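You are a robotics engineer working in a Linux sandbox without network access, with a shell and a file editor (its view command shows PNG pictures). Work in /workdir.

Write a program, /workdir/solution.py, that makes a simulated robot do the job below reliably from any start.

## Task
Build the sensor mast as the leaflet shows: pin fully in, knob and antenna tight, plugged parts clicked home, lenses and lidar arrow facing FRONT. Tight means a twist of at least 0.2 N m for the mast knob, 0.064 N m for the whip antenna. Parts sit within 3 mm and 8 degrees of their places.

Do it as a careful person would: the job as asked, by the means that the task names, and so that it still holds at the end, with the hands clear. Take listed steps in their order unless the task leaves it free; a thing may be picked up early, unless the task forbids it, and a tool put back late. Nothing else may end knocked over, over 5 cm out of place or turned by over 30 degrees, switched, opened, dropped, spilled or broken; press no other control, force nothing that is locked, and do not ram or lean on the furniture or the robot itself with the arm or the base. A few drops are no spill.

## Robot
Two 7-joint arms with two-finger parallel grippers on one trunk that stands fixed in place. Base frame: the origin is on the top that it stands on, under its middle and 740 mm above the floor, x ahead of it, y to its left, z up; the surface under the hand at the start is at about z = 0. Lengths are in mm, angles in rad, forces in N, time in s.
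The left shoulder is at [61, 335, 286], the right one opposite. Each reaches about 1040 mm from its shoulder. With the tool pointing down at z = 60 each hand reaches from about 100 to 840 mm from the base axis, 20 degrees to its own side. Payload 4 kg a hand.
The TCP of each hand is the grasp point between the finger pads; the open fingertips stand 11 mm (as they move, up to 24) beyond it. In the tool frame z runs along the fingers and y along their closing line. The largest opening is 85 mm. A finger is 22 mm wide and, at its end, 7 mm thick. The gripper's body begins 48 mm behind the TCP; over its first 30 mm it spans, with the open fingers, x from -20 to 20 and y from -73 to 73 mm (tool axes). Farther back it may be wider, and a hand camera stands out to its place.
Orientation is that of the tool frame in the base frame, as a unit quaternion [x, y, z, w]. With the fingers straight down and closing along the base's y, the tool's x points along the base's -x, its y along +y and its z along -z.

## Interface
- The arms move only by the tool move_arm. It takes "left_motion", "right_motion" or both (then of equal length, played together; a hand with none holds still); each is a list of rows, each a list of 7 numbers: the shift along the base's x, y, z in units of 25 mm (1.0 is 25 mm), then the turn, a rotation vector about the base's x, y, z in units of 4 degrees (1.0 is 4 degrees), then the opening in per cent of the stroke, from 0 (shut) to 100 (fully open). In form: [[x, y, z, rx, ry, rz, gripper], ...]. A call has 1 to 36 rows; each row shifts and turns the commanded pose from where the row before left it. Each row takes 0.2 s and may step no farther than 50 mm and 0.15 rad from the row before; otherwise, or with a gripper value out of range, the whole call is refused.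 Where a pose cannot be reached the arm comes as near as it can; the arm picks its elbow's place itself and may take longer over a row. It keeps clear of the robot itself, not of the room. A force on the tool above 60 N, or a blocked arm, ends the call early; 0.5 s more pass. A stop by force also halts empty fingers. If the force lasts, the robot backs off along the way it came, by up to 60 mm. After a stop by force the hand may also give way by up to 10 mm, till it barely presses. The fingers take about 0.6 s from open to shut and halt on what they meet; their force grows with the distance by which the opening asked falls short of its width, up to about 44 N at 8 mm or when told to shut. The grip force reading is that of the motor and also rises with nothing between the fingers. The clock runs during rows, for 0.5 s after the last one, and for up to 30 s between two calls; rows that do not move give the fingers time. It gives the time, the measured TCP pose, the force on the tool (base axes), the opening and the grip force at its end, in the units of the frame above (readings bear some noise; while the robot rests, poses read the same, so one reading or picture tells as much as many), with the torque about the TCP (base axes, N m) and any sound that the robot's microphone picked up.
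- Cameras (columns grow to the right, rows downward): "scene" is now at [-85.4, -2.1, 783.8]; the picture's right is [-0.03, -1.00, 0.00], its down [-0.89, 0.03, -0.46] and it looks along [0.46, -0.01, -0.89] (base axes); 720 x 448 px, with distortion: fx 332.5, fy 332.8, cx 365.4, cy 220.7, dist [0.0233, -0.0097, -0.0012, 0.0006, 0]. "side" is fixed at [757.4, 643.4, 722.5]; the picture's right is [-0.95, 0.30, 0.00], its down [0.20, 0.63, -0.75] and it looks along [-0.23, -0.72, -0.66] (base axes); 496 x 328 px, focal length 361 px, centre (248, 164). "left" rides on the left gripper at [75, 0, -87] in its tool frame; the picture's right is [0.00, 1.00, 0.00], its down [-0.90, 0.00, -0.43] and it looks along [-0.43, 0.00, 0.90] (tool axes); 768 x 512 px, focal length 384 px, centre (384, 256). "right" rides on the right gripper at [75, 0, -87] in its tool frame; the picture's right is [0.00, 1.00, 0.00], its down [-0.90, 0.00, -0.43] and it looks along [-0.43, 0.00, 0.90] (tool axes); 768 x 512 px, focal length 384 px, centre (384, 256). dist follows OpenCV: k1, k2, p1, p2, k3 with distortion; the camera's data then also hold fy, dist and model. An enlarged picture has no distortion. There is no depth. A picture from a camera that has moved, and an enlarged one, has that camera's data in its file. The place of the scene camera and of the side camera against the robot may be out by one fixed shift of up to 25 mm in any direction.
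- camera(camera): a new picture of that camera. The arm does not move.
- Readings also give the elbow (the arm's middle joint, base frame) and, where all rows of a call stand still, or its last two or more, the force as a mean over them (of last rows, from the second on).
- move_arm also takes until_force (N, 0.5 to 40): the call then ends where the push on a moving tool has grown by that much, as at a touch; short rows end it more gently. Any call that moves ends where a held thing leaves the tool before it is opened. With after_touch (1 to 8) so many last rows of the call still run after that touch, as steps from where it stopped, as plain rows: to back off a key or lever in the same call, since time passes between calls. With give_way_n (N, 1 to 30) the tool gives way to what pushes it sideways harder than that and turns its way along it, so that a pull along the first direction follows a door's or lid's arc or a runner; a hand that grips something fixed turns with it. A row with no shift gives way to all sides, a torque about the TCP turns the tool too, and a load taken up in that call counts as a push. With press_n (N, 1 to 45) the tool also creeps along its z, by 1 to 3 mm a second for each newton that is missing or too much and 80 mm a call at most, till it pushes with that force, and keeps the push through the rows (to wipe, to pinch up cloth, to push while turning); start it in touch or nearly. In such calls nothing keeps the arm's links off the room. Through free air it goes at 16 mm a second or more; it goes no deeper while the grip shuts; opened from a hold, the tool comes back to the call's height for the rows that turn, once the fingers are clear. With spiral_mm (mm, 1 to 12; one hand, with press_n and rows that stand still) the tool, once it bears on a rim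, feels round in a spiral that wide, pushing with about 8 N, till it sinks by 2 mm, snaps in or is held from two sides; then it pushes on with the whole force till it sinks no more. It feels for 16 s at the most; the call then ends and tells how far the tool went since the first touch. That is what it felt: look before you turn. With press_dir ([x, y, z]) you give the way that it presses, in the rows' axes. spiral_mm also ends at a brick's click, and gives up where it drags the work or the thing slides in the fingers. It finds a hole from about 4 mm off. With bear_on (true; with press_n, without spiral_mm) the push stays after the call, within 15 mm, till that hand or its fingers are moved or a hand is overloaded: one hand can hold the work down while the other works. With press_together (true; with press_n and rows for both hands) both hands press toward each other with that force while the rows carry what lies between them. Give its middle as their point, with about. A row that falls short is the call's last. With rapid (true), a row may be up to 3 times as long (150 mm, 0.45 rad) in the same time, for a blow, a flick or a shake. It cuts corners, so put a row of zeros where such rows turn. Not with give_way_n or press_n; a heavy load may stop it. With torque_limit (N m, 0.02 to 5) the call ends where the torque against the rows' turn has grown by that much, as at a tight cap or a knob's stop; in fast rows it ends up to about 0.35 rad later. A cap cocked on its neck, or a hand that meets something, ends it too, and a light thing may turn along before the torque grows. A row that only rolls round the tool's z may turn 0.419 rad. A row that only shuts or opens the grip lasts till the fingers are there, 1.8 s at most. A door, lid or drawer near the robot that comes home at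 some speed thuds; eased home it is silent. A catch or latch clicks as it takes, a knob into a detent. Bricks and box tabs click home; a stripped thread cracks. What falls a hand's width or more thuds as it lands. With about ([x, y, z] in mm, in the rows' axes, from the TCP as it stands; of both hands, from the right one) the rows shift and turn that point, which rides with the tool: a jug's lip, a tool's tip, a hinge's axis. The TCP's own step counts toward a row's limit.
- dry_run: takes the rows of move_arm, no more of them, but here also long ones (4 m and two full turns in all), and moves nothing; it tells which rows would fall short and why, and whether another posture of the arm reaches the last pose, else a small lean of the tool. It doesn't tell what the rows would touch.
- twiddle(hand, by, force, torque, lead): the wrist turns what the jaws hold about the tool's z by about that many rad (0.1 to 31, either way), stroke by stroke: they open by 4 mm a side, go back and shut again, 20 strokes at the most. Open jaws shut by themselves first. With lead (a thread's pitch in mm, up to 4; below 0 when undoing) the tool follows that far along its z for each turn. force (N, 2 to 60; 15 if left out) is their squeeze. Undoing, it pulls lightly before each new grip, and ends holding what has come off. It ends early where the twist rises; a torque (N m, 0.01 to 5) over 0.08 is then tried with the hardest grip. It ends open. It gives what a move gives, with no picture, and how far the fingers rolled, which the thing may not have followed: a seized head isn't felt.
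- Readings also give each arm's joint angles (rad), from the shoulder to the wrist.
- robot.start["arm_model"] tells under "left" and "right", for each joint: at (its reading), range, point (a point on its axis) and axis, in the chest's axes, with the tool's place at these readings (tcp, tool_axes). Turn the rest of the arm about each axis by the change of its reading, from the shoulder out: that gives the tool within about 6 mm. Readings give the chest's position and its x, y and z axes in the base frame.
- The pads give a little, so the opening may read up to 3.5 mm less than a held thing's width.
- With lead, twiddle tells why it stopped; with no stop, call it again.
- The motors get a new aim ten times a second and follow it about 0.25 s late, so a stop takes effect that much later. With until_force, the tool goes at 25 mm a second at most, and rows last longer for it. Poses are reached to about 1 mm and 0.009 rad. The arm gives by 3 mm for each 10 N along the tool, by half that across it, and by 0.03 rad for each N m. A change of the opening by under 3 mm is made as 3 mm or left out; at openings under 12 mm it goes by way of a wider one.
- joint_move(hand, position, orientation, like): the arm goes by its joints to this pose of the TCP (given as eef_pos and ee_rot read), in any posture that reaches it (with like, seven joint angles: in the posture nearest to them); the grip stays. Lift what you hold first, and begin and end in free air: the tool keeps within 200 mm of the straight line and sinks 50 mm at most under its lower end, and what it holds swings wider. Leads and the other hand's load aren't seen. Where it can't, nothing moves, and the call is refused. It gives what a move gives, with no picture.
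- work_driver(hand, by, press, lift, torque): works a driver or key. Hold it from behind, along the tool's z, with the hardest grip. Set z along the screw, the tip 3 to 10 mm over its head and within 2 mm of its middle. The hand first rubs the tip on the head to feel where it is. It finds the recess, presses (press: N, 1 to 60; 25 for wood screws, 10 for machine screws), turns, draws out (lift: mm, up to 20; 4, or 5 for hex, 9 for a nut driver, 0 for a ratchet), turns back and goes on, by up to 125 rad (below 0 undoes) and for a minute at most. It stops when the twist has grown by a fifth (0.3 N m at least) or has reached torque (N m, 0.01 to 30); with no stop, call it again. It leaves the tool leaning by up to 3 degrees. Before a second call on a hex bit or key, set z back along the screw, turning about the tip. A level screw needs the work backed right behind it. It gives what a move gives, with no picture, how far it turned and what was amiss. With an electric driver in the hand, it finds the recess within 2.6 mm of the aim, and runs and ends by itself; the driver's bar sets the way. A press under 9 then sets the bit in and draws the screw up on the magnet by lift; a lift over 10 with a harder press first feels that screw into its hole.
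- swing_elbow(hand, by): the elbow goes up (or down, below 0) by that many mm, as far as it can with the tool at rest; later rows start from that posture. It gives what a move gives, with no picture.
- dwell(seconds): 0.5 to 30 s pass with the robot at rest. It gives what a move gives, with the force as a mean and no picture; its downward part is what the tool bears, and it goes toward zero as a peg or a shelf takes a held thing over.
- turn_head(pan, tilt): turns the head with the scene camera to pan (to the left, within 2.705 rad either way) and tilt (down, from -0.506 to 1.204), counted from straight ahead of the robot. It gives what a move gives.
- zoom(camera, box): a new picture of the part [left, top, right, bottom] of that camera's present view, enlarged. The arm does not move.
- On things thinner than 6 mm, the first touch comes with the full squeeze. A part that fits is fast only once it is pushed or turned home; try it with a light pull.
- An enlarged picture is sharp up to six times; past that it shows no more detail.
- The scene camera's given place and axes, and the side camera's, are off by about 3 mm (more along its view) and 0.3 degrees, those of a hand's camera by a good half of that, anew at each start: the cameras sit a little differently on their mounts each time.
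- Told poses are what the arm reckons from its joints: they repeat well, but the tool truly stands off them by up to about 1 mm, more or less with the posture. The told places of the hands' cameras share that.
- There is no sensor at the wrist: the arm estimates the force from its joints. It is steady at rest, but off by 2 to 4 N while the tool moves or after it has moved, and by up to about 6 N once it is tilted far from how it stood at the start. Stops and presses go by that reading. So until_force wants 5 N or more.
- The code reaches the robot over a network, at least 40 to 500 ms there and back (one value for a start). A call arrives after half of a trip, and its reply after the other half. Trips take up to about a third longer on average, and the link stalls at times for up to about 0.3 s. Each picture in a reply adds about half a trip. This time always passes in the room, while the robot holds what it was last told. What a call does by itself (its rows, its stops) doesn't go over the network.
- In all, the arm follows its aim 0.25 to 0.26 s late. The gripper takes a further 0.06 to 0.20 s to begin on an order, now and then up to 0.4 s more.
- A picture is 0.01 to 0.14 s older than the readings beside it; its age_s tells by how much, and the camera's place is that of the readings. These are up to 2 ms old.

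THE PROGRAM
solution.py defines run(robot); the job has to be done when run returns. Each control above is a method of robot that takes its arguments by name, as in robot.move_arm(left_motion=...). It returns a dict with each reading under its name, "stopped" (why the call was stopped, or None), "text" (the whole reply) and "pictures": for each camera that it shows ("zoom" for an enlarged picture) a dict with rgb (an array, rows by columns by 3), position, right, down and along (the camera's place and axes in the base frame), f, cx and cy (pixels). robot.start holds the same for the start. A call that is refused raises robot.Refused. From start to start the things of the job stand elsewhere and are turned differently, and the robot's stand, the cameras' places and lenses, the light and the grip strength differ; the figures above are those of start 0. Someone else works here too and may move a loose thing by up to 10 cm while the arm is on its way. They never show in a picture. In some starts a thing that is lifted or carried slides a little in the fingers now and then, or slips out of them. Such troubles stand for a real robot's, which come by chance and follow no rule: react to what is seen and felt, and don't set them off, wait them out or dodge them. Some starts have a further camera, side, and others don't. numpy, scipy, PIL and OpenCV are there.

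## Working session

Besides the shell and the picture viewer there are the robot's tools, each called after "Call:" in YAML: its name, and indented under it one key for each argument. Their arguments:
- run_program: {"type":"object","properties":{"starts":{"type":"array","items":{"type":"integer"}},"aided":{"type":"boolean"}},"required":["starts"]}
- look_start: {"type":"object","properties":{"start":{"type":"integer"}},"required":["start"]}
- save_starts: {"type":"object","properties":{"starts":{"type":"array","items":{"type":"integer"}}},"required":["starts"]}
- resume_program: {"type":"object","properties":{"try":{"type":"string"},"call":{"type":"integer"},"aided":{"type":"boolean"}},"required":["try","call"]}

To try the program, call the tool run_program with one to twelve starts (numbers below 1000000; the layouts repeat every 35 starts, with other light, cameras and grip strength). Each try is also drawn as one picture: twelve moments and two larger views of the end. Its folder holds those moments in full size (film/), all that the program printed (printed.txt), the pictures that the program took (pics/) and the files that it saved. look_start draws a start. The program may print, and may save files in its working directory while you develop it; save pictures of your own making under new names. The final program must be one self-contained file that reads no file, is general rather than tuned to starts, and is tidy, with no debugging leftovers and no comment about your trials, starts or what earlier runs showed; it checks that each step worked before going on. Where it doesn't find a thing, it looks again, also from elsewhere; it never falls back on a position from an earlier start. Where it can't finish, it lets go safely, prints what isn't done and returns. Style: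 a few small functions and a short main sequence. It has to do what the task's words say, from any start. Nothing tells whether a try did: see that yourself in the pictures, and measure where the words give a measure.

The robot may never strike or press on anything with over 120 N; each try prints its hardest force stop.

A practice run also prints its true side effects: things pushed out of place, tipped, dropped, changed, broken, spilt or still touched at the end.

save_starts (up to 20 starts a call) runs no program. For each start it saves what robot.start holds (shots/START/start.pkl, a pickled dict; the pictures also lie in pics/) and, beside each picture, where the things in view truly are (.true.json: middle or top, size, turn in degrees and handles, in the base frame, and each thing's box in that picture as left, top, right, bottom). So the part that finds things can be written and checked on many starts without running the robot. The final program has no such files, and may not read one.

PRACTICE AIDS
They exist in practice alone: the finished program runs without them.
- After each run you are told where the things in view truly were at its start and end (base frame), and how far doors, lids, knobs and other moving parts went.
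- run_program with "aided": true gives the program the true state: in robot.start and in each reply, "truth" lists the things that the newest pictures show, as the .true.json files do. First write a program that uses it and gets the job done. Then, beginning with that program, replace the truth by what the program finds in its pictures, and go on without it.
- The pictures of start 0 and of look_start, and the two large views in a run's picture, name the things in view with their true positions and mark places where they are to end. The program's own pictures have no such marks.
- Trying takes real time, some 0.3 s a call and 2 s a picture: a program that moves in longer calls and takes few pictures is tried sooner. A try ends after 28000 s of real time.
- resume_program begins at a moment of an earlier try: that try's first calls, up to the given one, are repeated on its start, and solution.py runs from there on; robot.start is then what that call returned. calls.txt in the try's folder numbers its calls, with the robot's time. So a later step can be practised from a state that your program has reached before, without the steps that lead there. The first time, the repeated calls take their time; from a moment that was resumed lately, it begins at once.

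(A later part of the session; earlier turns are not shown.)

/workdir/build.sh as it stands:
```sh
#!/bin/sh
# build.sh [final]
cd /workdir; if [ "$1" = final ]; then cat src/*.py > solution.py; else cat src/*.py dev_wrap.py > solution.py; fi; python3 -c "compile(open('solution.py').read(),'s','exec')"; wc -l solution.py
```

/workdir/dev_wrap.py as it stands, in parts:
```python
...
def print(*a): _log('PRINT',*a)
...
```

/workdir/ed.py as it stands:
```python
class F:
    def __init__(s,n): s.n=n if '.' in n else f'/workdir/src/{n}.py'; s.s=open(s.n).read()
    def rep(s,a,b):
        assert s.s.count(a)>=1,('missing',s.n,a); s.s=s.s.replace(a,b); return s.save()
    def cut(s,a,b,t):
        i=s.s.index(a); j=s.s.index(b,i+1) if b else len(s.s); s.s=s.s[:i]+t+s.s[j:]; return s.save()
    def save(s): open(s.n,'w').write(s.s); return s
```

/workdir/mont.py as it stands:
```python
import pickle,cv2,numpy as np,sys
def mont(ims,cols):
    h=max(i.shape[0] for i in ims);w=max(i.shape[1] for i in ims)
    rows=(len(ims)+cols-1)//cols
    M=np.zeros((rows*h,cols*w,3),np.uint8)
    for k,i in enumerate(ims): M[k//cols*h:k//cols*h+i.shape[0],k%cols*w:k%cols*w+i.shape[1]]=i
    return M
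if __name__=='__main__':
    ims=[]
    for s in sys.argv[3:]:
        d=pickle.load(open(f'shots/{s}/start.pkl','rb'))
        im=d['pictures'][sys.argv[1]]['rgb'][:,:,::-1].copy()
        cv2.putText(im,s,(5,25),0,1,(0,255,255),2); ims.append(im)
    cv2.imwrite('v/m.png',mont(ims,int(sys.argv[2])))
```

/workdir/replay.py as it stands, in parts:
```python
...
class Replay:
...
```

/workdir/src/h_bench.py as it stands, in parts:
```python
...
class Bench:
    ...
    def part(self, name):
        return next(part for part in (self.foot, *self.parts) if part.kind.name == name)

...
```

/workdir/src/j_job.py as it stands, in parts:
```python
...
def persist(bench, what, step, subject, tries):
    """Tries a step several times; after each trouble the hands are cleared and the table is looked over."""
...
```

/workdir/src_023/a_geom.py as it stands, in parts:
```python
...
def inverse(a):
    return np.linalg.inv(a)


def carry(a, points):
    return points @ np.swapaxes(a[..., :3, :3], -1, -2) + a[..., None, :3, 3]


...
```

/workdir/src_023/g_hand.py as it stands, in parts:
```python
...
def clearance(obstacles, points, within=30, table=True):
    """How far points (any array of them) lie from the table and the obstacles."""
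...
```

```bash
cd /workdir; for r in runs/012_*; do awk '/PLAN lidar/{f=1} /PLAN beacon/{f=0} f&&/press_n/' $r/log.txt | cut -c1-170; done | head -14; ls v | head -40 | tr '\n' ' '
```

```text
  #177 t630 r move_ [0.0 0.0 0.0] {'press_n': 12, 'press_dir': '[0.0 -0.0 -1.0]', 'spiral_mm': 4} p [459.4 -103.1 151.6] F [3 -1 10] w 48.0  {'M': [0.51, -0.12, 8.76], 't
  #179 t649 r move_ [0.0 0.0 0.0] {'press_n': 12, 'press_dir': '[0.0 -0.0 -1.0]', 'spiral_mm': 4} p [457.8 -101.4 151.4] F [1 -3 10] w 48.0  {'M': [0.52, -0.32, 8.44], 't
  #181 t668 r move_ [0.0 0.0 0.0] {'press_n': 12, 'press_dir': '[0.0 -0.0 -1.0]', 'spiral_mm': 4} p [458.7 -101.6 151.4] F [-2 1 9] w 48.0  {'M': [0.95, -0.41, 8.41], 'th
  #225 t789 r move_ [0.0 0.0 0.0] {'press_n': 12, 'press_dir': '[0.0 -0.0 -1.0]'} p [548.8 -199.3 140.9] F [-5 -0 11] w 48.0  {'M': [-4.39, -0.38, 10.76]}
  #226 t792 r move_ [0.0 0.0 0.0] {'press_n': 18, 'press_dir': '[0.0 -0.0 -1.0]'} p [548.8 -199.4 140.8] F [-5 -0 18] w 48.0  {'M': [-5.2, -0.42, 16.71]}
  #227 t795 r move_ [0.0 0.0 0.0] {'press_n': 25, 'press_dir': '[0.0 -0.0 -1.0]'} p [548.6 -199.2 140.7] F [-8 -1 25] w 48.0  {'M': [-7.3, -1.35, 23.42]}
  #228 t798 r move_ [0.0 0.0 0.0] {'press_n': 32, 'press_dir': '[0.0 -0.0 -1.0]'} p [548.3 -199.1 140.6] F [-10 -2 32] w 48.0  {'M': [-9.6, -1.92, 30.46]}
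  #229 t800 r move_ [0.0 0.0 0.0] {'press_n': 38, 'press_dir': '[0.0 -0.0 -1.0]'} p [548.1 -198.9 140.5] F [-12 -3 36] w 48.0  {'M': [-11.54, -2.65, 36.23]}
  #230 t803 r move_ [0.0 0.0 0.0] {'press_n': 45, 'press_dir': '[0.0 -0.0 -1.0]'} p [549.0 -198.4 134.7] F [-10 -3 41] w 48.0  {'M': [-11.7, -3.02, 41.05]}
  #169 t562 l move_ [0.0 0.0 0.0] {'press_n': 12, 'press_dir': '[0.0 0.0 -1.0]'} p [459.3 -37.7 139.7] F [-3 -0 11] w 47.7  {'M': [-2.62, -0.49, 9.99]}
  #170 t564 l move_ [0.0 0.0 0.0] {'press_n': 18, 'press_dir': '[0.0 0.0 -1.0]'} p [459.2 -38.0 139.5] F [-4 1 16] w 47.7  {'M': [-3.53, 1.02, 16.24]}
  #171 t566 l move_ [0.0 0.0 0.0] {'press_n': 25, 'press_dir': '[0.0 0.0 -1.0]'} p [459.2 -38.2 139.2] F [-5 1 24] w 47.7  {'M': [-4.89, 1.32, 23.27]}
  #172 t569 l move_ [0.0 0.0 0.0] {'press_n': 32, 'press_dir': '[0.0 0.0 -1.0]'} p [459.2 -38.3 139.0] F [-6 4 31] w 47.7  {'M': [-6.53, 3.35, 30.03]}
  #173 t571 l move_ [0.0 0.0 0.0] {'press_n': 38, 'press_dir': '[0.0 0.0 -1.0]'} p [459.3 -38.6 138.8] F [-8 6 38] w 47.7  {'M': [-8.27, 5.4, 36.51]}
S.pkl a.png c_antenna.png c_beacon.png c_camera.png c_deck.png c_knob.png c_lamp.png c_lidar.png c_mast.png c_pin.png c_receiver.png close.pkl d0.txt d1.txt d_antenna.png d_camera.png d_deck.png d_mast.png d_pin.png good.pkl m.png m1.png p0.txt p1.txt sol012.py t14.txt 
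```

```bash
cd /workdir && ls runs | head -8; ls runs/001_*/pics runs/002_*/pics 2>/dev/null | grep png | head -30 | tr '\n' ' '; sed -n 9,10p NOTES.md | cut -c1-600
```

```text
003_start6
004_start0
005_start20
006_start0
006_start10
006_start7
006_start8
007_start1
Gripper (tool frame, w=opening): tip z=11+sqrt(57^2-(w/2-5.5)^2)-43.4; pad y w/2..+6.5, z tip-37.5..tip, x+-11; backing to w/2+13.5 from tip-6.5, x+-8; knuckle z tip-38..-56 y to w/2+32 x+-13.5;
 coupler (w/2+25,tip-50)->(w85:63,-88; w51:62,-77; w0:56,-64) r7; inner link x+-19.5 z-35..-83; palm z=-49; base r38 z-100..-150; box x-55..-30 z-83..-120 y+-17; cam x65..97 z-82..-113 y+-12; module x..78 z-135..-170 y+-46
```

```bash
cd /workdir && for r in 003_start6 004_start0; do ls runs/$r/pics | grep png | tr '\n' ' ' | cut -c1-400; echo; done; cat mz.py; python mz.py 003_start6 4 300 'range(12)'
```

```text
000_left.png 000_right.png 000_scene.png 000_side.png 002_left.png 003_zoom.png 004_zoom.png 005_zoom.png 006_zoom.png 

000_left.png 000_right.png 000_scene.png 000_side.png 004_zoom.png 006_zoom.png 009_zoom.png 012_zoom.png 015_zoom.png 018_zoom.png 022_zoom.png 024_zoom.png 027_zoom.png 030_zoom.png 033_zoom.png 035_zoom.png 039_zoom.png 042_zoom.png 045_zoom.png 048_zoom.png 051_zoom.png 054_zoom.png 058_zoom.png 060_zoom.png 063_zoom.png 067_zoom.png 069_zoom.png 072_zoom.png 077_zoom.png 079_zoom.png 082_zoom

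import cv2,glob,sys,os
from mont import mont
# mz.py run cols width idx...
run=glob.glob(f'runs/{sys.argv[1]}*')[0]; cols=int(sys.argv[2]); w=int(sys.argv[3])
f=sorted(x for x in glob.glob(run+'/pics/*.png') if not os.path.basename(x).startswith('000'))
idx=eval('list('+sys.argv[4]+')') if len(sys.argv)>4 else range(len(f))
ims=[]
for i in idx:
    im=cv2.imread(f[i]); im=cv2.resize(im,(w,w*im.shape[0]//im.shape[1]),interpolation=cv2.INTER_AREA)
    cv2.putText(im,f'{i}:'+os.path.basename(f[i])[:3],(3,16),0,0.55,(0,255,255),1); ims.append(im)
cv2.imwrite('v/m.png',mont(ims,cols))Traceback (most recent call last):
  File "/workdir/mz.py", line 9, in <module>
    im=cv2.imread(f[i]); im=cv2.resize(im,(w,w*im.shape[0]//im.shape[1]),interpolation=cv2.INTER_AREA)
                  ~^^^
IndexError: list index out of range
```

View /workdir/v/m.png

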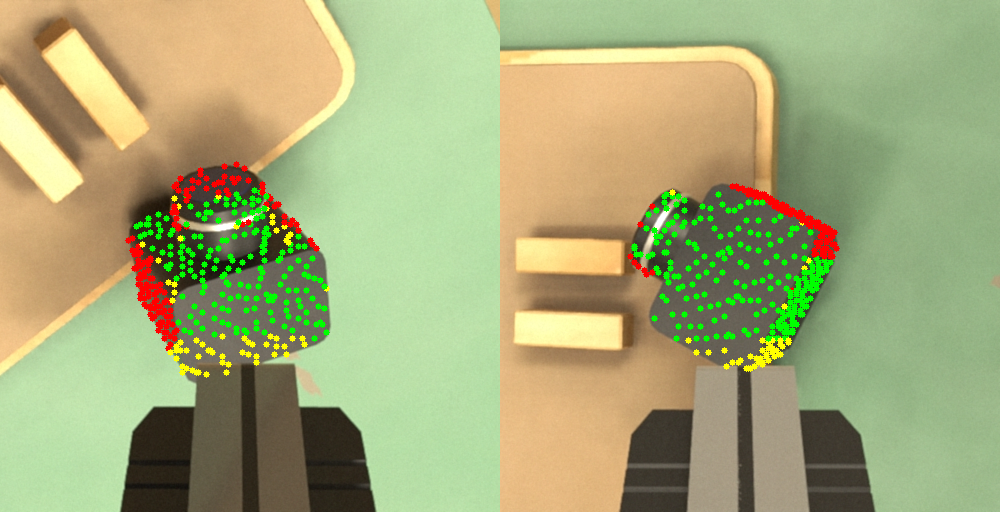

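```bash
cd /workdir && python mz.py 003_start6 2 700 'range(1,5)'
```

```text
(no output)
```

View /workdir/v/m.png

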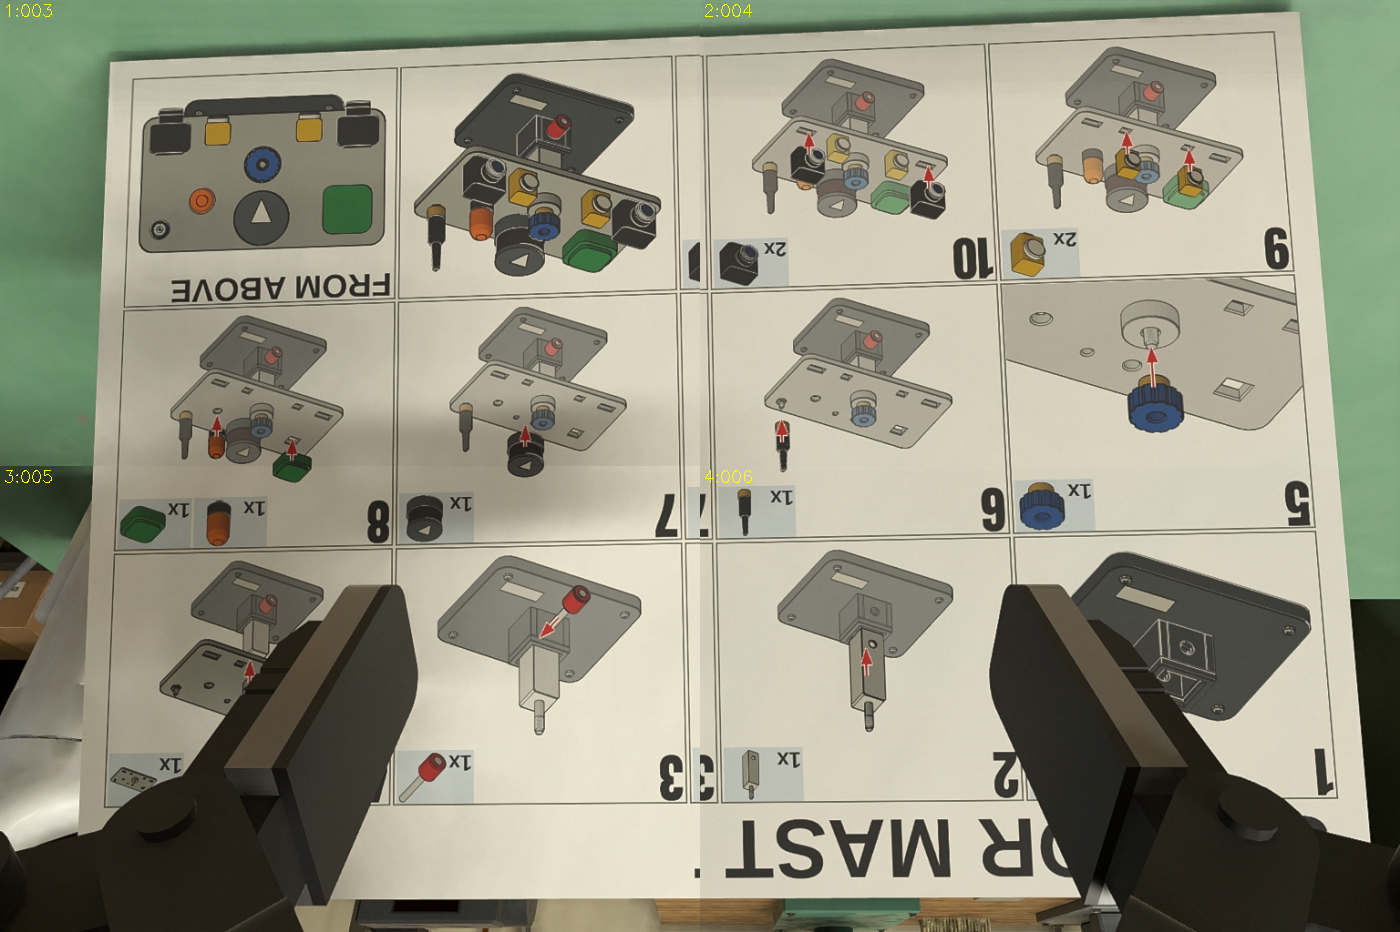

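```bash
cd /workdir && cat > t28.py <<'E'
import glob,sys,numpy as np,replay,re
for d in sorted(sum([glob.glob('runs/'+p) for p in sys.argv[1:]],[])):
    C=replay.Replay(d).calls; stage={}; cur='-'
    for l in open(d+'/log.txt'):
        if l.startswith('PLAN'): cur=l.split()[1][:3]
        m=re.match(r'\s*#(\d+)',l)
        if m: stage[int(m[1])]=cur
    o=[];last=None;cur='-';M=None
    for i,(n,k,r) in enumerate(C):
        cur=stage.get(i+1,cur)
        T={t['name']:t for t in (r.get('truth') or [])} if isinstance(r,dict) else {}
        M=T.get('square mast',M)
        if 'lock pin' in T and M:
            p=np.array(T['lock pin']['centre']); e=np.hypot(*(p-M['centre'])[:2])
            if e<45 and abs(p[2]-42)<3 and (last is None or abs(e-last)>1.4): o.append(f'{cur}{i+1}{n[0]}:{e:.0f}'); last=e
    print(d[5:],*o)
E
python t28.py '023_*' '022_*' | cut -c1-220
```

```text
022_start50 pin64m:8 lid184m:10 cam449m:8
022_start51 pin66m:8 kno118m:10 ant146t:12 cam459m:8
022_start52 pin90m:8 cam444m:10 cam455m:8
022_start53 pin68m:8 kno137t:10 lam329m:12 cam493m:10 cam513m:8
022_start54 pin66m:8 kno121t:10 lam433m:11 lam471m:10 cam544m:8
022_start56 pin67m:8 kno115t:10
022_start57 pin67m:8 kno121t:11 bea197m:12 cam412m:11 cam414m:13 cam446m:11 cam456m:8
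022_start58 pin65m:8 bea200m:10 cam392m:8
022_start59
022_start60 pin65m:8 ant136t:10 cam485m:8
022_start61 pin67m:8 lid167m:10 lid168m:8 bea198m:10
022_start63 pin76m:8 kno127m:10 kno128t:8 kno129t:10 ant149m:11 ant151t:10 lid175m:11 lam423m:13 cam491m:11 cam511m:8
023_start37 pin67m:8 bea224m:10 rec252m:8 rec265m:10 lam347m:8 lam350m:10 cam423m:8
023_start41 pin64m:8 ant139t:10 cam476m:8
023_start46 pin66m:8 kno138t:10 cam454m:8
023_start49 pin65m:13 pin73m:8 kno141m:9 ant163m:11 ant165t:9 lid197m:11 cam441m:8
023_start56 pin108m:8 rec322m:10 lam347m:8 lam348m:10 cam429m:8 cam430m:10 cam443m:8 cam445m:10 cam535m:8
023_start57 pin67m:8 bea214m:10 cam419m:8
023_start59 pin63m:8 kno115t:10 bea180m:12
023_start61 pin68m:8 ant140m:11 bea193m:12 lam278m:11 cam443m:8
023_start64 pin67m:8 kno119t:7 kno120t:8 ant141m:10 ant142t:8 lid165m:10 cam423m:8
023_start65 pin64m:8 lid168m:10 lam278m:8 lam280m:10 cam458m:8
023_start67 pin67m:8 dec96m:7 kno118m:9 ant142t:11 rec259m:12 rec264m:11 cam450m:8
023_start68 pin67m:8 kno118m:7 kno120t:8 ant140m:10 ant141t:8 lid166m:10 cam464m:8
```

```bash
cd /workdir && python - <<'E'
from ed import F
F('i_plan').rep('''    steps = steps[free & (carry(inverse(bench.kit), part.middle + 1.5 * steps)[:, 1] > -150)]  # off the table's edge
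    return steps[np.argsort((clearance(obstacles, funnel + steps[:, None]) < 0).mean(1))]
''','''    free &= carry(inverse(bench.kit), part.middle + 1.5 * steps)[:, 1] > -150  # clear of the table's edge
    return steps[free][np.argsort((clearance(obstacles, funnel + steps[:, None]) < 0).mean(1)[free])]
''')
F('j_job').rep('''        persist(bench, "last push on the pin", fingertip_push, bench.part("pin"), 3)
''','''            if name in ("knob", "antenna", "receiver"):  # the pin creeps out as the mast is rocked
                with contextlib.suppress(Trouble):
                    persist(bench, "push on the pin", fingertip_push, bench.part("pin"), 1)
        persist(bench, "last push on the pin", fingertip_push, bench.part("pin"), 3)
''')
E
./build.sh; rm -rf src_026; cp -r src src_026; export OMP_NUM_THREADS=1; (nohup python t16.py 250 120 > o1.txt 2>&1 &)
```

```text
1815 solution.py
```

Call:
run_program:
  starts: [59,70,71,73,74,75,77,78,79,80,82,83]
  aided: true

```text
start 59: the program ran to its end; ended at 1339 s after 466 calls; force stops 1, the hardest at 72 N; side effects: none; picture: runs/026_start59/film.png
truly, at the start (base frame, mm): square mast middle [595.0, -135.0, 66.0], turned 90.0 degrees; lock pin middle [591.0, 120.0, 28.0], turned 90.0 degrees; sensor deck middle [417.0, -238.0, 30.0], turned 90.0 degrees; mast lidar middle [391.0, 198.0, 36.0], turned -116.0 degrees; mast knob middle [530.0, -135.0, 23.0], turned 90.0 degrees; whip antenna middle [505.0, 290.0, 47.0], turned 90.0 degrees; mast camera middle [524.0, -382.0, 21.0], turned 155.0 degrees; mast camera middle [634.0, 253.0, 26.0], turned 144.0 degrees; head lamp middle [547.0, -275.0, 22.0], turned -138.0 degrees; head lamp middle [315.0, 294.0, 18.0],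 turned -176.0 degrees; position receiver middle [437.0, 383.0, 14.0], turned -54.0 degrees; status beacon middle [550.0, 253.0, 22.0], turned 176.0 degrees; mast foot middle [495.0, 0.0, 36.0], turned 90.0 degrees; mast kit board middle [500.0, 0.0, 15.0], turned 90.0 degrees; mast leaflet middle [183.0, 25.0, 133.0], turned 97.0 degrees
truly, at the end (base frame, mm): square mast middle [536.0, 18.0, 81.0], turned 58.0 degrees; lock pin middle [542.0, 14.0, 42.0], turned 59.0 degrees; sensor deck middle [524.0, 25.0, 111.0], turned 58.0 degrees; mast lidar middle [496.0, 43.0, 131.0], turned 58.0 degrees; mast knob middle [536.0, 18.0, 138.0], turned 69.0 degrees; whip antenna middle [537.0, 121.0, 153.0], turned 30.0 degrees; mast camera middle [520.0, -69.0, 127.0], turned 58.0 degrees; mast camera middle [608.0, 70.0, 127.0], turned 58.0 degrees; head lamp middle [584.0, 35.0, 124.0], turned 58.0 degrees; head lamp middle [541.0, -33.0, 124.0], turned 57.0 degrees; position receiver middle [461.0, -22.0, 119.0], turned -122.0 degrees; status beacon middle [538.0, 78.0, 130.0], turned -155.0 degrees; duster middle [356.0, -489.0, 17.0], its own corners [[328.0, -522.0, 1.0], [293.0, -399.0, 4.0], [322.0, -399.0, 1.0], [461.0, -533.0, 2.0]], 33% lying open

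start 70: the program ran to its end; ended at 1624 s after 496 calls; force stops 0; side effects: none; picture: runs/026_start70/film.png
truly, at the start (base frame, mm): square mast middle [595.0, -235.0, 66.0], turned 90.0 degrees; lock pin middle [591.0, 20.0, 28.0], turned 90.0 degrees; sensor deck middle [417.0, -338.0, 30.0], turned 90.0 degrees; mast lidar middle [430.0, 44.0, 36.0], turned 172.0 degrees; mast knob middle [530.0, -235.0, 23.0], turned 90.0 degrees; whip antenna middle [505.0, 190.0, 47.0], turned 90.0 degrees; mast camera middle [626.0, -447.0, 26.0], turned 37.0 degrees; mast camera middle [427.0, 300.0, 20.0], turned 12.0 degrees; head lamp middle [639.0, -376.0, 22.0], turned -129.0 degrees; head lamp middle [595.0, 274.0, 14.0], turned 79.0 degrees; position receiver middle [557.0, 133.0, 24.0], turned 74.0 degrees; status beacon middle [629.0, 159.0, 22.0], turned 144.0 degrees; mast leaflet middle [194.0, -12.0, 133.0], turned 100.0 degrees; duster middle [356.0, -589.0, 17.0], its own corners [[328.0, -622.0, 1.0], [293.0, -499.0, 4.0], [322.0, -499.0, 1.0], [461.0, -633.0, 2.0]], 33% lying open; mast foot middle [495.0, -100.0, 36.0], turned 90.0 degrees; mast kit board middle [500.0, -100.0, 15.0], turned 90.0 degrees
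truly, at the end (base frame, mm): square mast middle [495.0, -100.0, 81.0], turned 91.0 degrees; lock pin middle [503.0, -100.0, 42.0], turned 90.0 degrees; sensor deck middle [481.0, -100.0, 111.0], turned 91.0 degrees; mast lidar middle [426.0, 44.0, 36.0], turned 175.0 degrees; mast knob middle [495.0, -100.0, 138.0], turned 145.0 degrees; whip antenna middle [445.0, 17.0, 19.0], turned -51.0 degrees; mast camera middle [626.0, -447.0, 26.0], turned 37.0 degrees; mast camera middle [427.0, 300.0, 20.0], turned 12.0 degrees; head lamp middle [639.0, -376.0, 22.0], turned -130.0 degrees; head lamp middle [595.0, 274.0, 14.0], turned 80.0 degrees; position receiver middle [557.0, 133.0, 24.0], turned 74.0 degrees; status beacon middle [629.0, 160.0, 22.0], turned 144.0 degrees; duster middle [356.0, -589.0, 17.0], its own corners [[328.0, -622.0, 1.0], [293.0, -499.0, 4.0], [322.0, -499.0, 1.0], [461.0, -633.0, 2.0]], 33% lying open

start 71: the program ran to its end; ended at 1210 s after 487 calls; force stops 0; side effects: none; picture: runs/026_start71/film.png
truly, at the start (base frame, mm): square mast middle [695.0, -335.0, 66.0], turned 90.0 degrees; lock pin middle [691.0, -80.0, 28.0], turned 90.0 degrees; sensor deck middle [517.0, -438.0, 30.0], turned 90.0 degrees; mast lidar middle [515.0, -25.0, 38.0], turned 90.0 degrees; mast knob middle [630.0, -335.0, 23.0], turned 90.0 degrees; whip antenna middle [605.0, 90.0, 47.0], turned 90.0 degrees; mast camera middle [638.0, -599.0, 21.0], turned -11.0 degrees; mast camera middle [744.0, 187.0, 21.0], turned -79.0 degrees; head lamp middle [646.0, -524.0, 22.0], turned 113.0 degrees; head lamp middle [646.0, -20.0, 22.0], turned 134.0 degrees; position receiver middle [621.0, 136.0, 24.0], turned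 173.0 degrees; status beacon middle [459.0, 126.0, 22.0], turned 55.0 degrees; duster middle [456.0, -689.0, 17.0], its own corners [[428.0, -722.0, 1.0], [393.0, -599.0, 4.0], [422.0, -599.0, 1.0], [561.0, -733.0, 2.0]], 33% lying open; mast foot middle [595.0, -200.0, 36.0], turned 90.0 degrees; mast kit board middle [600.0, -200.0, 15.0], turned 90.0 degrees; mast leaflet middle [289.0, -239.0, 133.0], turned 92.0 degrees
truly, at the end (base frame, mm): square mast middle [595.0, -200.0, 81.0], turned 90.0 degrees; lock pin middle [603.0, -200.0, 42.0], turned 88.0 degrees; sensor deck middle [581.0, -200.0, 111.0], turned 90.0 degrees; mast lidar middle [548.0, -200.0, 131.0], turned 90.0 degrees; mast knob middle [595.0, -200.0, 138.0], turned 82.0 degrees; whip antenna middle [541.0, -112.0, 153.0], turned 61.0 degrees; mast camera middle [628.0, -118.0, 127.0], turned 90.0 degrees; mast camera middle [629.0, -282.0, 127.0], turned 89.0 degrees; head lamp middle [626.0, -240.0, 124.0], turned 89.0 degrees; head lamp middle [626.0, -160.0, 124.0], turned 90.0 degrees; position receiver middle [553.0, -274.0, 119.0], turned 180.0 degrees; status beacon middle [565.0, -148.0, 130.0], turned 81.0 degrees; duster middle [456.0, -689.0, 17.0], its own corners [[428.0, -722.0, 1.0], [393.0, -599.0, 4.0], [422.0, -599.0, 1.0], [561.0, -733.0, 2.0]], 33% lying open

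start 73: the program ran to its end; ended at 1340 s after 476 calls; force stops 0; side effects: none; picture: runs/026_start73/film.png
truly, at the start (base frame, mm): square mast middle [695.0, -335.0, 66.0], turned 90.0 degrees; lock pin middle [690.0, -80.0, 28.0], turned 90.0 degrees; sensor deck middle [517.0, -438.0, 30.0], turned 90.0 degrees; mast lidar middle [529.0, -60.0, 36.0], turned 46.0 degrees; mast knob middle [630.0, -335.0, 23.0], turned 90.0 degrees; whip antenna middle [605.0, 90.0, 47.0], turned 90.0 degrees; mast camera middle [745.0, -521.0, 32.0], turned -62.0 degrees; mast camera middle [451.0, 123.0, 32.0], turned 6.0 degrees; head lamp middle [681.0, -607.0, 11.0], turned -78.0 degrees; head lamp middle [734.0, 53.0, 22.0], turned 49.0 degrees; position receiver middle [610.0, 200.0, 13.0], turned -110.0 degrees; status beacon middle [508.0, 58.0, 22.0], turned -95.0 degrees; mast foot middle [595.0, -200.0, 36.0], turned 90.0 degrees; mast leaflet middle [297.0, -236.0, 133.0], turned 91.0 degrees; mast kit board middle [600.0, -200.0, 15.0], turned 90.0 degrees; duster middle [456.0, -689.0, 17.0], its own corners [[428.0, -722.0, 1.0], [393.0, -599.0, 4.0], [422.0, -599.0, 1.0], [561.0, -733.0, 2.0]], 33% lying open
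truly, at the end (base frame, mm): square mast middle [595.0, -200.0, 81.0], turned 89.0 degrees; lock pin middle [603.0, -200.0, 42.0], turned 88.0 degrees; sensor deck middle [581.0, -200.0, 111.0], turned 89.0 degrees; mast lidar middle [548.0, -199.0, 131.0], turned 89.0 degrees; mast knob middle [595.0, -200.0, 138.0], turned 95.0 degrees; whip antenna middle [543.0, -111.0, 153.0], turned 101.0 degrees; mast camera middle [627.0, -282.0, 127.0], turned 89.0 degrees; mast camera middle [630.0, -119.0, 127.0], turned 88.0 degrees; head lamp middle [627.0, -160.0, 124.0], turned 89.0 degrees; head lamp middle [626.0, -240.0, 124.0], turned 89.0 degrees; position receiver middle [552.0, -273.0, 119.0], turned 179.0 degrees; status beacon middle [566.0, -147.0, 130.0], turned 76.0 degrees; duster middle [456.0, -689.0, 17.0], its own corners [[428.0, -722.0, 1.0], [393.0, -599.0, 4.0], [422.0, -599.0, 1.0], [561.0, -733.0, 2.0]], 33% lying open

start 74: the program ran to its end; ended at 1237 s after 462 calls; force stops 0; side effects: none; picture: runs/026_start74/film.png
truly, at the start (base frame, mm): square mast middle [645.0, -285.0, 66.0], turned 90.0 degrees; lock pin middle [640.0, -30.0, 28.0], turned 90.0 degrees; sensor deck middle [467.0, -388.0, 30.0], turned 90.0 degrees; mast lidar middle [465.0, 25.0, 38.0], turned 90.0 degrees; mast knob middle [580.0, -285.0, 23.0], turned 90.0 degrees; whip antenna middle [555.0, 140.0, 47.0], turned 90.0 degrees; mast camera middle [575.0, -499.0, 32.0], turned -85.0 degrees; mast camera middle [654.0, 123.0, 32.0], turned 67.0 degrees; head lamp middle [562.0, -367.0, 22.0], turned 70.0 degrees; head lamp middle [700.0, 202.0, 22.0], turned -65.0 degrees; position receiver middle [517.0, 227.0, 14.0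], turned 149.0 degrees; status beacon middle [457.0, 150.0, 37.0], turned 18.0 degrees; mast foot middle [545.0, -150.0, 36.0], turned 90.0 degrees; mast leaflet middle [268.0, -245.0, 133.0], turned 91.0 degrees; mast kit board middle [550.0, -150.0, 15.0], turned 90.0 degrees; duster middle [406.0, -639.0, 17.0], its own corners [[378.0, -672.0, 1.0], [343.0, -549.0, 4.0], [372.0, -549.0, 1.0], [511.0, -683.0, 2.0]], 33% lying open
truly, at the end (base frame, mm): square mast middle [545.0, -150.0, 81.0], turned 90.0 degrees; lock pin middle [553.0, -150.0, 42.0], turned 89.0 degrees; sensor deck middle [531.0, -149.0, 111.0], turned 89.0 degrees; mast lidar middle [498.0, -149.0, 131.0], turned 90.0 degrees; mast knob middle [545.0, -150.0, 138.0], turned 96.0 degrees; whip antenna middle [492.0, -61.0, 153.0], turned 61.0 degrees; mast camera middle [578.0, -232.0, 127.0], turned 90.0 degrees; mast camera middle [579.0, -68.0, 127.0], turned 89.0 degrees; head lamp middle [577.0, -110.0, 124.0], turned 89.0 degrees; head lamp middle [576.0, -190.0, 124.0], turned 90.0 degrees; position receiver middle [502.0, -223.0, 119.0], turned 89.0 degrees; status beacon middle [515.0, -97.0, 130.0], turned 20.0 degrees; duster middle [406.0, -639.0, 17.0], its own corners [[378.0, -672.0, 1.0], [343.0, -549.0, 4.0], [372.0, -549.0, 1.0], [511.0, -683.0, 2.0]], 33% lying open

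start 75: the program ran to its end; ended at 1296 s after 493 calls; force stops 0; side effects: none; picture: runs/026_start75/film.png
truly, at the start (base frame, mm): square mast middle [658.0, -28.0, 66.0], turned 135.0 degrees; lock pin middle [474.0, 149.0, 28.0], turned 135.0 degrees; sensor deck middle [605.0, -227.0, 30.0], turned 135.0 degrees; mast lidar middle [284.0, 63.0, 38.0], turned 65.0 degrees; mast knob middle [590.0, -77.0, 23.0], turned -84.0 degrees; whip antenna middle [293.0, 209.0, 47.0], turned 135.0 degrees; mast camera middle [738.0, -163.0, 32.0], turned 14.0 degrees; mast camera middle [321.0, 249.0, 32.0], turned 84.0 degrees; head lamp middle [849.0, -215.0, 11.0], turned -13.0 degrees; head lamp middle [435.0, 219.0, 22.0], turned -33.0 degrees; position receiver middle [131.0, 168.0, 14.0], turned -21.0 degrees; status beacon middle [352.0, 200.0, 22.0], turned -126.0 degrees; mast leaflet middle [321.0, -246.0, 133.0], turned 133.0 degrees; mast foot middle [491.0, -4.0, 36.0], turned 135.0 degrees; mast kit board middle [495.0, 0.0, 15.0], turned 135.0 degrees
truly, at the end (base frame, mm): square mast middle [491.0, -4.0, 81.0], turned 134.0 degrees; lock pin middle [497.0, 2.0, 42.0], turned 134.0 degrees; sensor deck middle [481.0, -14.0, 111.0], turned 134.0 degrees; mast lidar middle [458.0, -37.0, 131.0], turned 134.0 degrees; mast knob middle [491.0, -4.0, 138.0], turned -113.0 degrees; whip antenna middle [391.0, 21.0, 153.0], turned 122.0 degrees; mast camera middle [573.0, -39.0, 127.0], turned 134.0 degrees; mast camera middle [458.0, 78.0, 127.0], turned 134.0 degrees; head lamp middle [542.0, -10.0, 124.0], turned 135.0 degrees; head lamp middle [486.0, 47.0, 124.0], turned 134.0 degrees; position receiver middle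 [513.0, -86.0, 119.0], turned -136.0 degrees; status beacon middle [434.0, 12.0, 130.0], turned 61.0 degrees

start 77: the program ran to its end; ended at 1236 s after 443 calls; force stops 0; side effects: none; picture: runs/026_start77/film.png
truly, at the start (base frame, mm): square mast middle [645.0, -285.0, 66.0], turned 90.0 degrees; lock pin middle [641.0, -30.0, 28.0], turned 90.0 degrees; sensor deck middle [467.0, -388.0, 30.0], turned 90.0 degrees; mast lidar middle [465.0, 25.0, 38.0], turned 90.0 degrees; mast knob middle [580.0, -285.0, 23.0], turned 90.0 degrees; whip antenna middle [555.0, 140.0, 47.0], turned 90.0 degrees; mast camera middle [662.0, -425.0, 32.0], turned 162.0 degrees; mast camera middle [642.0, 253.0, 18.0], turned -161.0 degrees; head lamp middle [666.0, -523.0, 15.0], turned -103.0 degrees; head lamp middle [569.0, 195.0, 22.0], turned 15.0 degrees; position receiver middle [499.0, 161.0, 24.0], turned 14.0 degrees; status beacon middle [719.0, 183.0, 18.0], turned -35.0 degrees; mast leaflet middle [254.0, -252.0, 133.0], turned 97.0 degrees; mast foot middle [545.0, -150.0, 36.0], turned 90.0 degrees; mast kit board middle [550.0, -150.0, 15.0], turned 90.0 degrees
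truly, at the end (base frame, mm): square mast middle [545.0, -150.0, 81.0], turned 90.0 degrees; lock pin middle [553.0, -150.0, 42.0], turned 88.0 degrees; sensor deck middle [531.0, -150.0, 111.0], turned 90.0 degrees; mast lidar middle [498.0, -151.0, 131.0], turned 90.0 degrees; mast knob middle [545.0, -150.0, 138.0], turned 84.0 degrees; whip antenna middle [491.0, -63.0, 153.0], turned 46.0 degrees; mast camera middle [579.0, -232.0, 127.0], turned 90.0 degrees; mast camera middle [578.0, -68.0, 127.0], turned 91.0 degrees; head lamp middle [576.0, -190.0, 124.0], turned 90.0 degrees; head lamp middle [576.0, -110.0, 124.0], turned 90.0 degrees; position receiver middle [503.0, -224.0, 119.0], turned -91.0 degrees; status beacon middle [515.0, -98.0, 130.0], turned -5.0 degrees; duster middle [406.0, -639.0, 17.0], its own corners [[378.0, -672.0, 1.0], [343.0, -549.0, 4.0], [372.0, -549.0, 1.0], [511.0, -683.0, 2.0]], 33% lying open

start 78: the program ran to its end; ended at 1489 s after 563 calls; force stops 0; side effects: none; picture: runs/026_start78/film.png
truly, at the start (base frame, mm): square mast middle [635.0, 295.0, 66.0], turned -180.0 degrees; lock pin middle [380.0, 291.0, 28.0], turned -180.0 degrees; sensor deck middle [738.0, 117.0, 30.0], turned -180.0 degrees; mast lidar middle [325.0, 115.0, 38.0], turned -180.0 degrees; mast knob middle [635.0, 230.0, 23.0], turned -180.0 degrees; whip antenna middle [210.0, 205.0, 47.0], turned -180.0 degrees; mast camera middle [754.0, 354.0, 32.0], turned 65.0 degrees; mast camera middle [107.0, 153.0, 21.0], turned 135.0 degrees; head lamp middle [860.0, 389.0, 18.0], turned 75.0 degrees; head lamp middle [334.0, 376.0, 15.0], turned 76.0 degrees; position receiver middle [201.0, 77.0, 24.0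], turned -5.0 degrees; status beacon middle [168.0, 193.0, 22.0], turned 141.0 degrees; mast leaflet middle [427.0, -92.0, 133.0], turned 177.0 degrees; mast foot middle [500.0, 195.0, 36.0], turned -180.0 degrees; mast kit board middle [500.0, 200.0, 15.0], turned -180.0 degrees
truly, at the end (base frame, mm): square mast middle [500.0, 195.0, 81.0], turned -180.0 degrees; lock pin middle [500.0, 203.0, 42.0], turned 179.0 degrees; sensor deck middle [500.0, 181.0, 111.0], turned 179.0 degrees; mast lidar middle [499.0, 148.0, 131.0], turned 179.0 degrees; mast knob middle [500.0, 195.0, 138.0], turned 140.0 degrees; whip antenna middle [411.0, 142.0, 153.0], turned 149.0 degrees; mast camera middle [418.0, 229.0, 127.0], turned 180.0 degrees; mast camera middle [582.0, 227.0, 127.0], turned 179.0 degrees; head lamp middle [460.0, 227.0, 124.0], turned 179.0 degrees; head lamp middle [540.0, 226.0, 124.0], turned 179.0 degrees; position receiver middle [573.0, 152.0, 119.0], turned 89.0 degrees; status beacon middle [448.0, 165.0, 130.0], turned 109.0 degrees

start 79: the program ran to its end; ended at 1387 s after 527 calls; force stops 0; side effects: none; picture: runs/026_start79/film.png
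truly, at the start (base frame, mm): square mast middle [658.0, -28.0, 66.0], turned 135.0 degrees; lock pin middle [474.0, 149.0, 28.0], turned 135.0 degrees; sensor deck middle [605.0, -215.0, 30.0], turned 135.0 degrees; mast lidar middle [318.0, 56.0, 38.0], turned 135.0 degrees; mast knob middle [602.0, -60.0, 23.0], turned -158.0 degrees; whip antenna middle [293.0, 209.0, 47.0], turned 135.0 degrees; mast camera middle [857.0, -193.0, 21.0], turned 123.0 degrees; mast camera middle [298.0, 357.0, 21.0], turned -78.0 degrees; head lamp middle [781.0, -63.0, 22.0], turned 21.0 degrees; head lamp middle [410.0, 135.0, 22.0], turned -42.0 degrees; position receiver middle [173.0, 156.0, 24.0], turned -94.0 degrees; status beacon middle [350.0, 166.0, 22.0], turned -136.0 degrees; mast leaflet middle [274.0, -221.0, 133.0], turned 147.0 degrees; mast foot middle [491.0, -4.0, 36.0], turned 135.0 degrees; mast kit board middle [495.0, 0.0, 15.0], turned 135.0 degrees; duster middle [739.0, -448.0, 17.0], its own corners [[742.0, -491.0, 1.0], [631.0, -429.0, 4.0], [651.0, -409.0, 1.0], [844.0, -404.0, 2.0]], 33% lying open
truly, at the end (base frame, mm): square mast middle [491.0, -4.0, 81.0], turned 134.0 degrees; lock pin middle [497.0, 2.0, 42.0], turned 134.0 degrees; sensor deck middle [481.0, -13.0, 111.0], turned 134.0 degrees; mast lidar middle [457.0, -37.0, 131.0], turned 134.0 degrees; mast knob middle [491.0, -4.0, 138.0], turned -149.0 degrees; whip antenna middle [391.0, 21.0, 153.0], turned 125.0 degrees; mast camera middle [573.0, -39.0, 127.0], turned 134.0 degrees; mast camera middle [458.0, 78.0, 127.0], turned 134.0 degrees; head lamp middle [542.0, -10.0, 124.0], turned 135.0 degrees; head lamp middle [486.0, 47.0, 124.0], turned 134.0 degrees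; position receiver middle [513.0, -86.0, 119.0], turned -136.0 degrees; status beacon middle [433.0, 12.0, 130.0], turned 72.0 degrees

start 80: the program ran to its end; ended at 1235 s after 466 calls; force stops 0; side effects: none; picture: runs/026_start80/film.png
truly, at the start (base frame, mm): square mast middle [635.0, 295.0, 66.0], turned -180.0 degrees; lock pin middle [380.0, 290.0, 28.0], turned -180.0 degrees; sensor deck middle [784.0, 156.0, 29.0], turned -80.0 degrees; mast lidar middle [366.0, 129.0, 35.0], turned 103.0 degrees; mast knob middle [644.0, 244.0, 23.0], turned -167.0 degrees; whip antenna middle [210.0, 205.0, 47.0], turned -180.0 degrees; mast camera middle [895.0, 339.0, 15.0], turned 70.0 degrees; mast camera middle [297.0, 330.0, 32.0], turned 32.0 degrees; head lamp middle [785.0, 316.0, 22.0], turned -103.0 degrees; head lamp middle [229.0, 253.0, 22.0], turned 75.0 degrees; position receiver middle [114.0, 152.0, 13.0], turned 100.0 degrees; status beacon middle [151.0, 265.0, 22.0], turned 123.0 degrees; mast leaflet middle [558.0, -112.0, 133.0], turned 180.0 degrees; mast foot middle [500.0, 195.0, 36.0], turned -180.0 degrees; mast kit board middle [500.0, 200.0, 15.0], turned -180.0 degrees
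truly, at the end (base frame, mm): square mast middle [502.0, 193.0, 81.0], turned 178.0 degrees; lock pin middle [502.0, 201.0, 42.0], turned 179.0 degrees; sensor deck middle [501.0, 178.0, 111.0], turned 177.0 degrees; mast lidar middle [499.0, 145.0, 131.0], turned 177.0 degrees; mast knob middle [502.0, 193.0, 138.0], turned 152.0 degrees; whip antenna middle [411.0, 143.0, 153.0], turned 162.0 degrees; mast camera middle [585.0, 222.0, 127.0], turned 177.0 degrees; mast camera middle [421.0, 230.0, 127.0], turned 176.0 degrees; head lamp middle [543.0, 222.0, 124.0], turned 178.0 degrees; head lamp middle [463.0, 226.0, 124.0], turned 178.0 degrees; position receiver middle [574.0, 147.0, 119.0], turned 87.0 degrees; status beacon middle [448.0, 165.0, 130.0], turned 110.0 degrees

start 82: the program ran to its end; ended at 1194 s after 476 calls; force stops 0; side effects: none; picture: runs/026_start82/film.png
truly, at the start (base frame, mm): square mast middle [645.0, -285.0, 66.0], turned 90.0 degrees; lock pin middle [641.0, -30.0, 28.0], turned 90.0 degrees; sensor deck middle [467.0, -388.0, 30.0], turned 90.0 degrees; mast lidar middle [465.0, 25.0, 38.0], turned 90.0 degrees; mast knob middle [592.0, -294.0, 23.0], turned -72.0 degrees; whip antenna middle [555.0, 140.0, 47.0], turned 90.0 degrees; mast camera middle [694.0, -431.0, 32.0], turned 10.0 degrees; mast camera middle [621.0, 247.0, 21.0], turned -147.0 degrees; head lamp middle [635.0, -540.0, 11.0], turned 80.0 degrees; head lamp middle [536.0, 86.0, 22.0], turned 175.0 degrees; position receiver middle [482.0, 223.0, 14.0], turned -140.0 degrees; status beacon middle [591.0, 118.0, 22.0], turned -160.0 degrees; mast foot middle [545.0, -150.0, 36.0], turned 90.0 degrees; mast kit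 board middle [550.0, -150.0, 15.0], turned 90.0 degrees; mast leaflet middle [268.0, -213.0, 133.0], turned 90.0 degrees; duster middle [406.0, -639.0, 17.0], its own corners [[378.0, -672.0, 1.0], [343.0, -549.0, 4.0], [372.0, -549.0, 1.0], [511.0, -683.0, 2.0]], 33% lying open
truly, at the end (base frame, mm): square mast middle [545.0, -150.0, 81.0], turned 90.0 degrees; lock pin middle [553.0, -150.0, 42.0], turned 90.0 degrees; sensor deck middle [531.0, -150.0, 111.0], turned 90.0 degrees; mast lidar middle [498.0, -149.0, 131.0], turned 90.0 degrees; mast knob middle [545.0, -150.0, 138.0], turned 140.0 degrees; whip antenna middle [491.0, -61.0, 153.0], turned 82.0 degrees; mast camera middle [579.0, -68.0, 127.0], turned 90.0 degrees; mast camera middle [578.0, -232.0, 127.0], turned 90.0 degrees; head lamp middle [576.0, -190.0, 124.0], turned 90.0 degrees; head lamp middle [576.0, -110.0, 124.0], turned 90.0 degrees; position receiver middle [503.0, -223.0, 119.0], turned 90.0 degrees; status beacon middle [515.0, -98.0, 130.0], turned 25.0 degrees; duster middle [406.0, -639.0, 17.0], its own corners [[378.0, -672.0, 1.0], [343.0, -549.0, 4.0], [372.0, -549.0, 1.0], [511.0, -683.0, 2.0]], 33% lying open

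start 83: the program ran to its end; ended at 1204 s after 446 calls; force stops 0; side effects: none; picture: runs/026_start83/film.png
truly, at the start (base frame, mm): square mast middle [695.0, -335.0, 66.0], turned 90.0 degrees; lock pin middle [691.0, -80.0, 28.0], turned 90.0 degrees; sensor deck middle [517.0, -438.0, 30.0], turned 90.0 degrees; mast lidar middle [527.0, -44.0, 38.0], turned 175.0 degrees; mast knob middle [644.0, -350.0, 23.0], turned -139.0 degrees; whip antenna middle [605.0, 90.0, 47.0], turned 90.0 degrees; mast camera middle [642.0, -427.0, 32.0], turned 101.0 degrees; mast camera middle [745.0, 60.0, 32.0], turned 52.0 degrees; head lamp middle [732.0, -549.0, 22.0], turned 120.0 degrees; head lamp middle [602.0, 26.0, 22.0], turned 60.0 degrees; position receiver middle [728.0, 155.0, 24.0], turned -149.0 degrees; status beacon middle [538.0, 153.0, 22.0], turned -17.0 degrees; mast foot middle [595.0, -200.0, 36.0], turned 90.0 degrees; mast kit board middle [600.0, -200.0, 15.0], turned 90.0 degrees; mast leaflet middle [288.0, -244.0, 133.0], turned 91.0 degrees; duster middle [456.0, -689.0, 17.0], its own corners [[428.0, -722.0, 1.0], [393.0, -599.0, 4.0], [422.0, -599.0, 1.0], [561.0, -733.0, 2.0]], 33% lying open
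truly, at the end (base frame, mm): square mast middle [595.0, -200.0, 81.0], turned 91.0 degrees; lock pin middle [603.0, -200.0, 42.0], turned 88.0 degrees; sensor deck middle [581.0, -200.0, 111.0], turned 90.0 degrees; mast lidar middle [548.0, -200.0, 131.0], turned 91.0 degrees; mast knob middle [595.0, -200.0, 138.0], turned -131.0 degrees; whip antenna middle [541.0, -113.0, 153.0], turned 105.0 degrees; mast camera middle [629.0, -282.0, 127.0], turned 89.0 degrees; mast camera middle [628.0, -118.0, 127.0], turned 89.0 degrees; head lamp middle [627.0, -240.0, 124.0], turned 90.0 degrees; head lamp middle [626.0, -160.0, 124.0], turned 90.0 degrees; position receiver middle [553.0, -275.0, 119.0], turned 179.0 degrees; status beacon middle [565.0, -149.0, 130.0], turned 75.0 degrees; duster middle [456.0, -689.0, 17.0], its own corners [[428.0, -722.0, 1.0], [393.0, -599.0, 4.0], [422.0, -599.0, 1.0], [561.0, -733.0, 2.0]], 33% lying open
```

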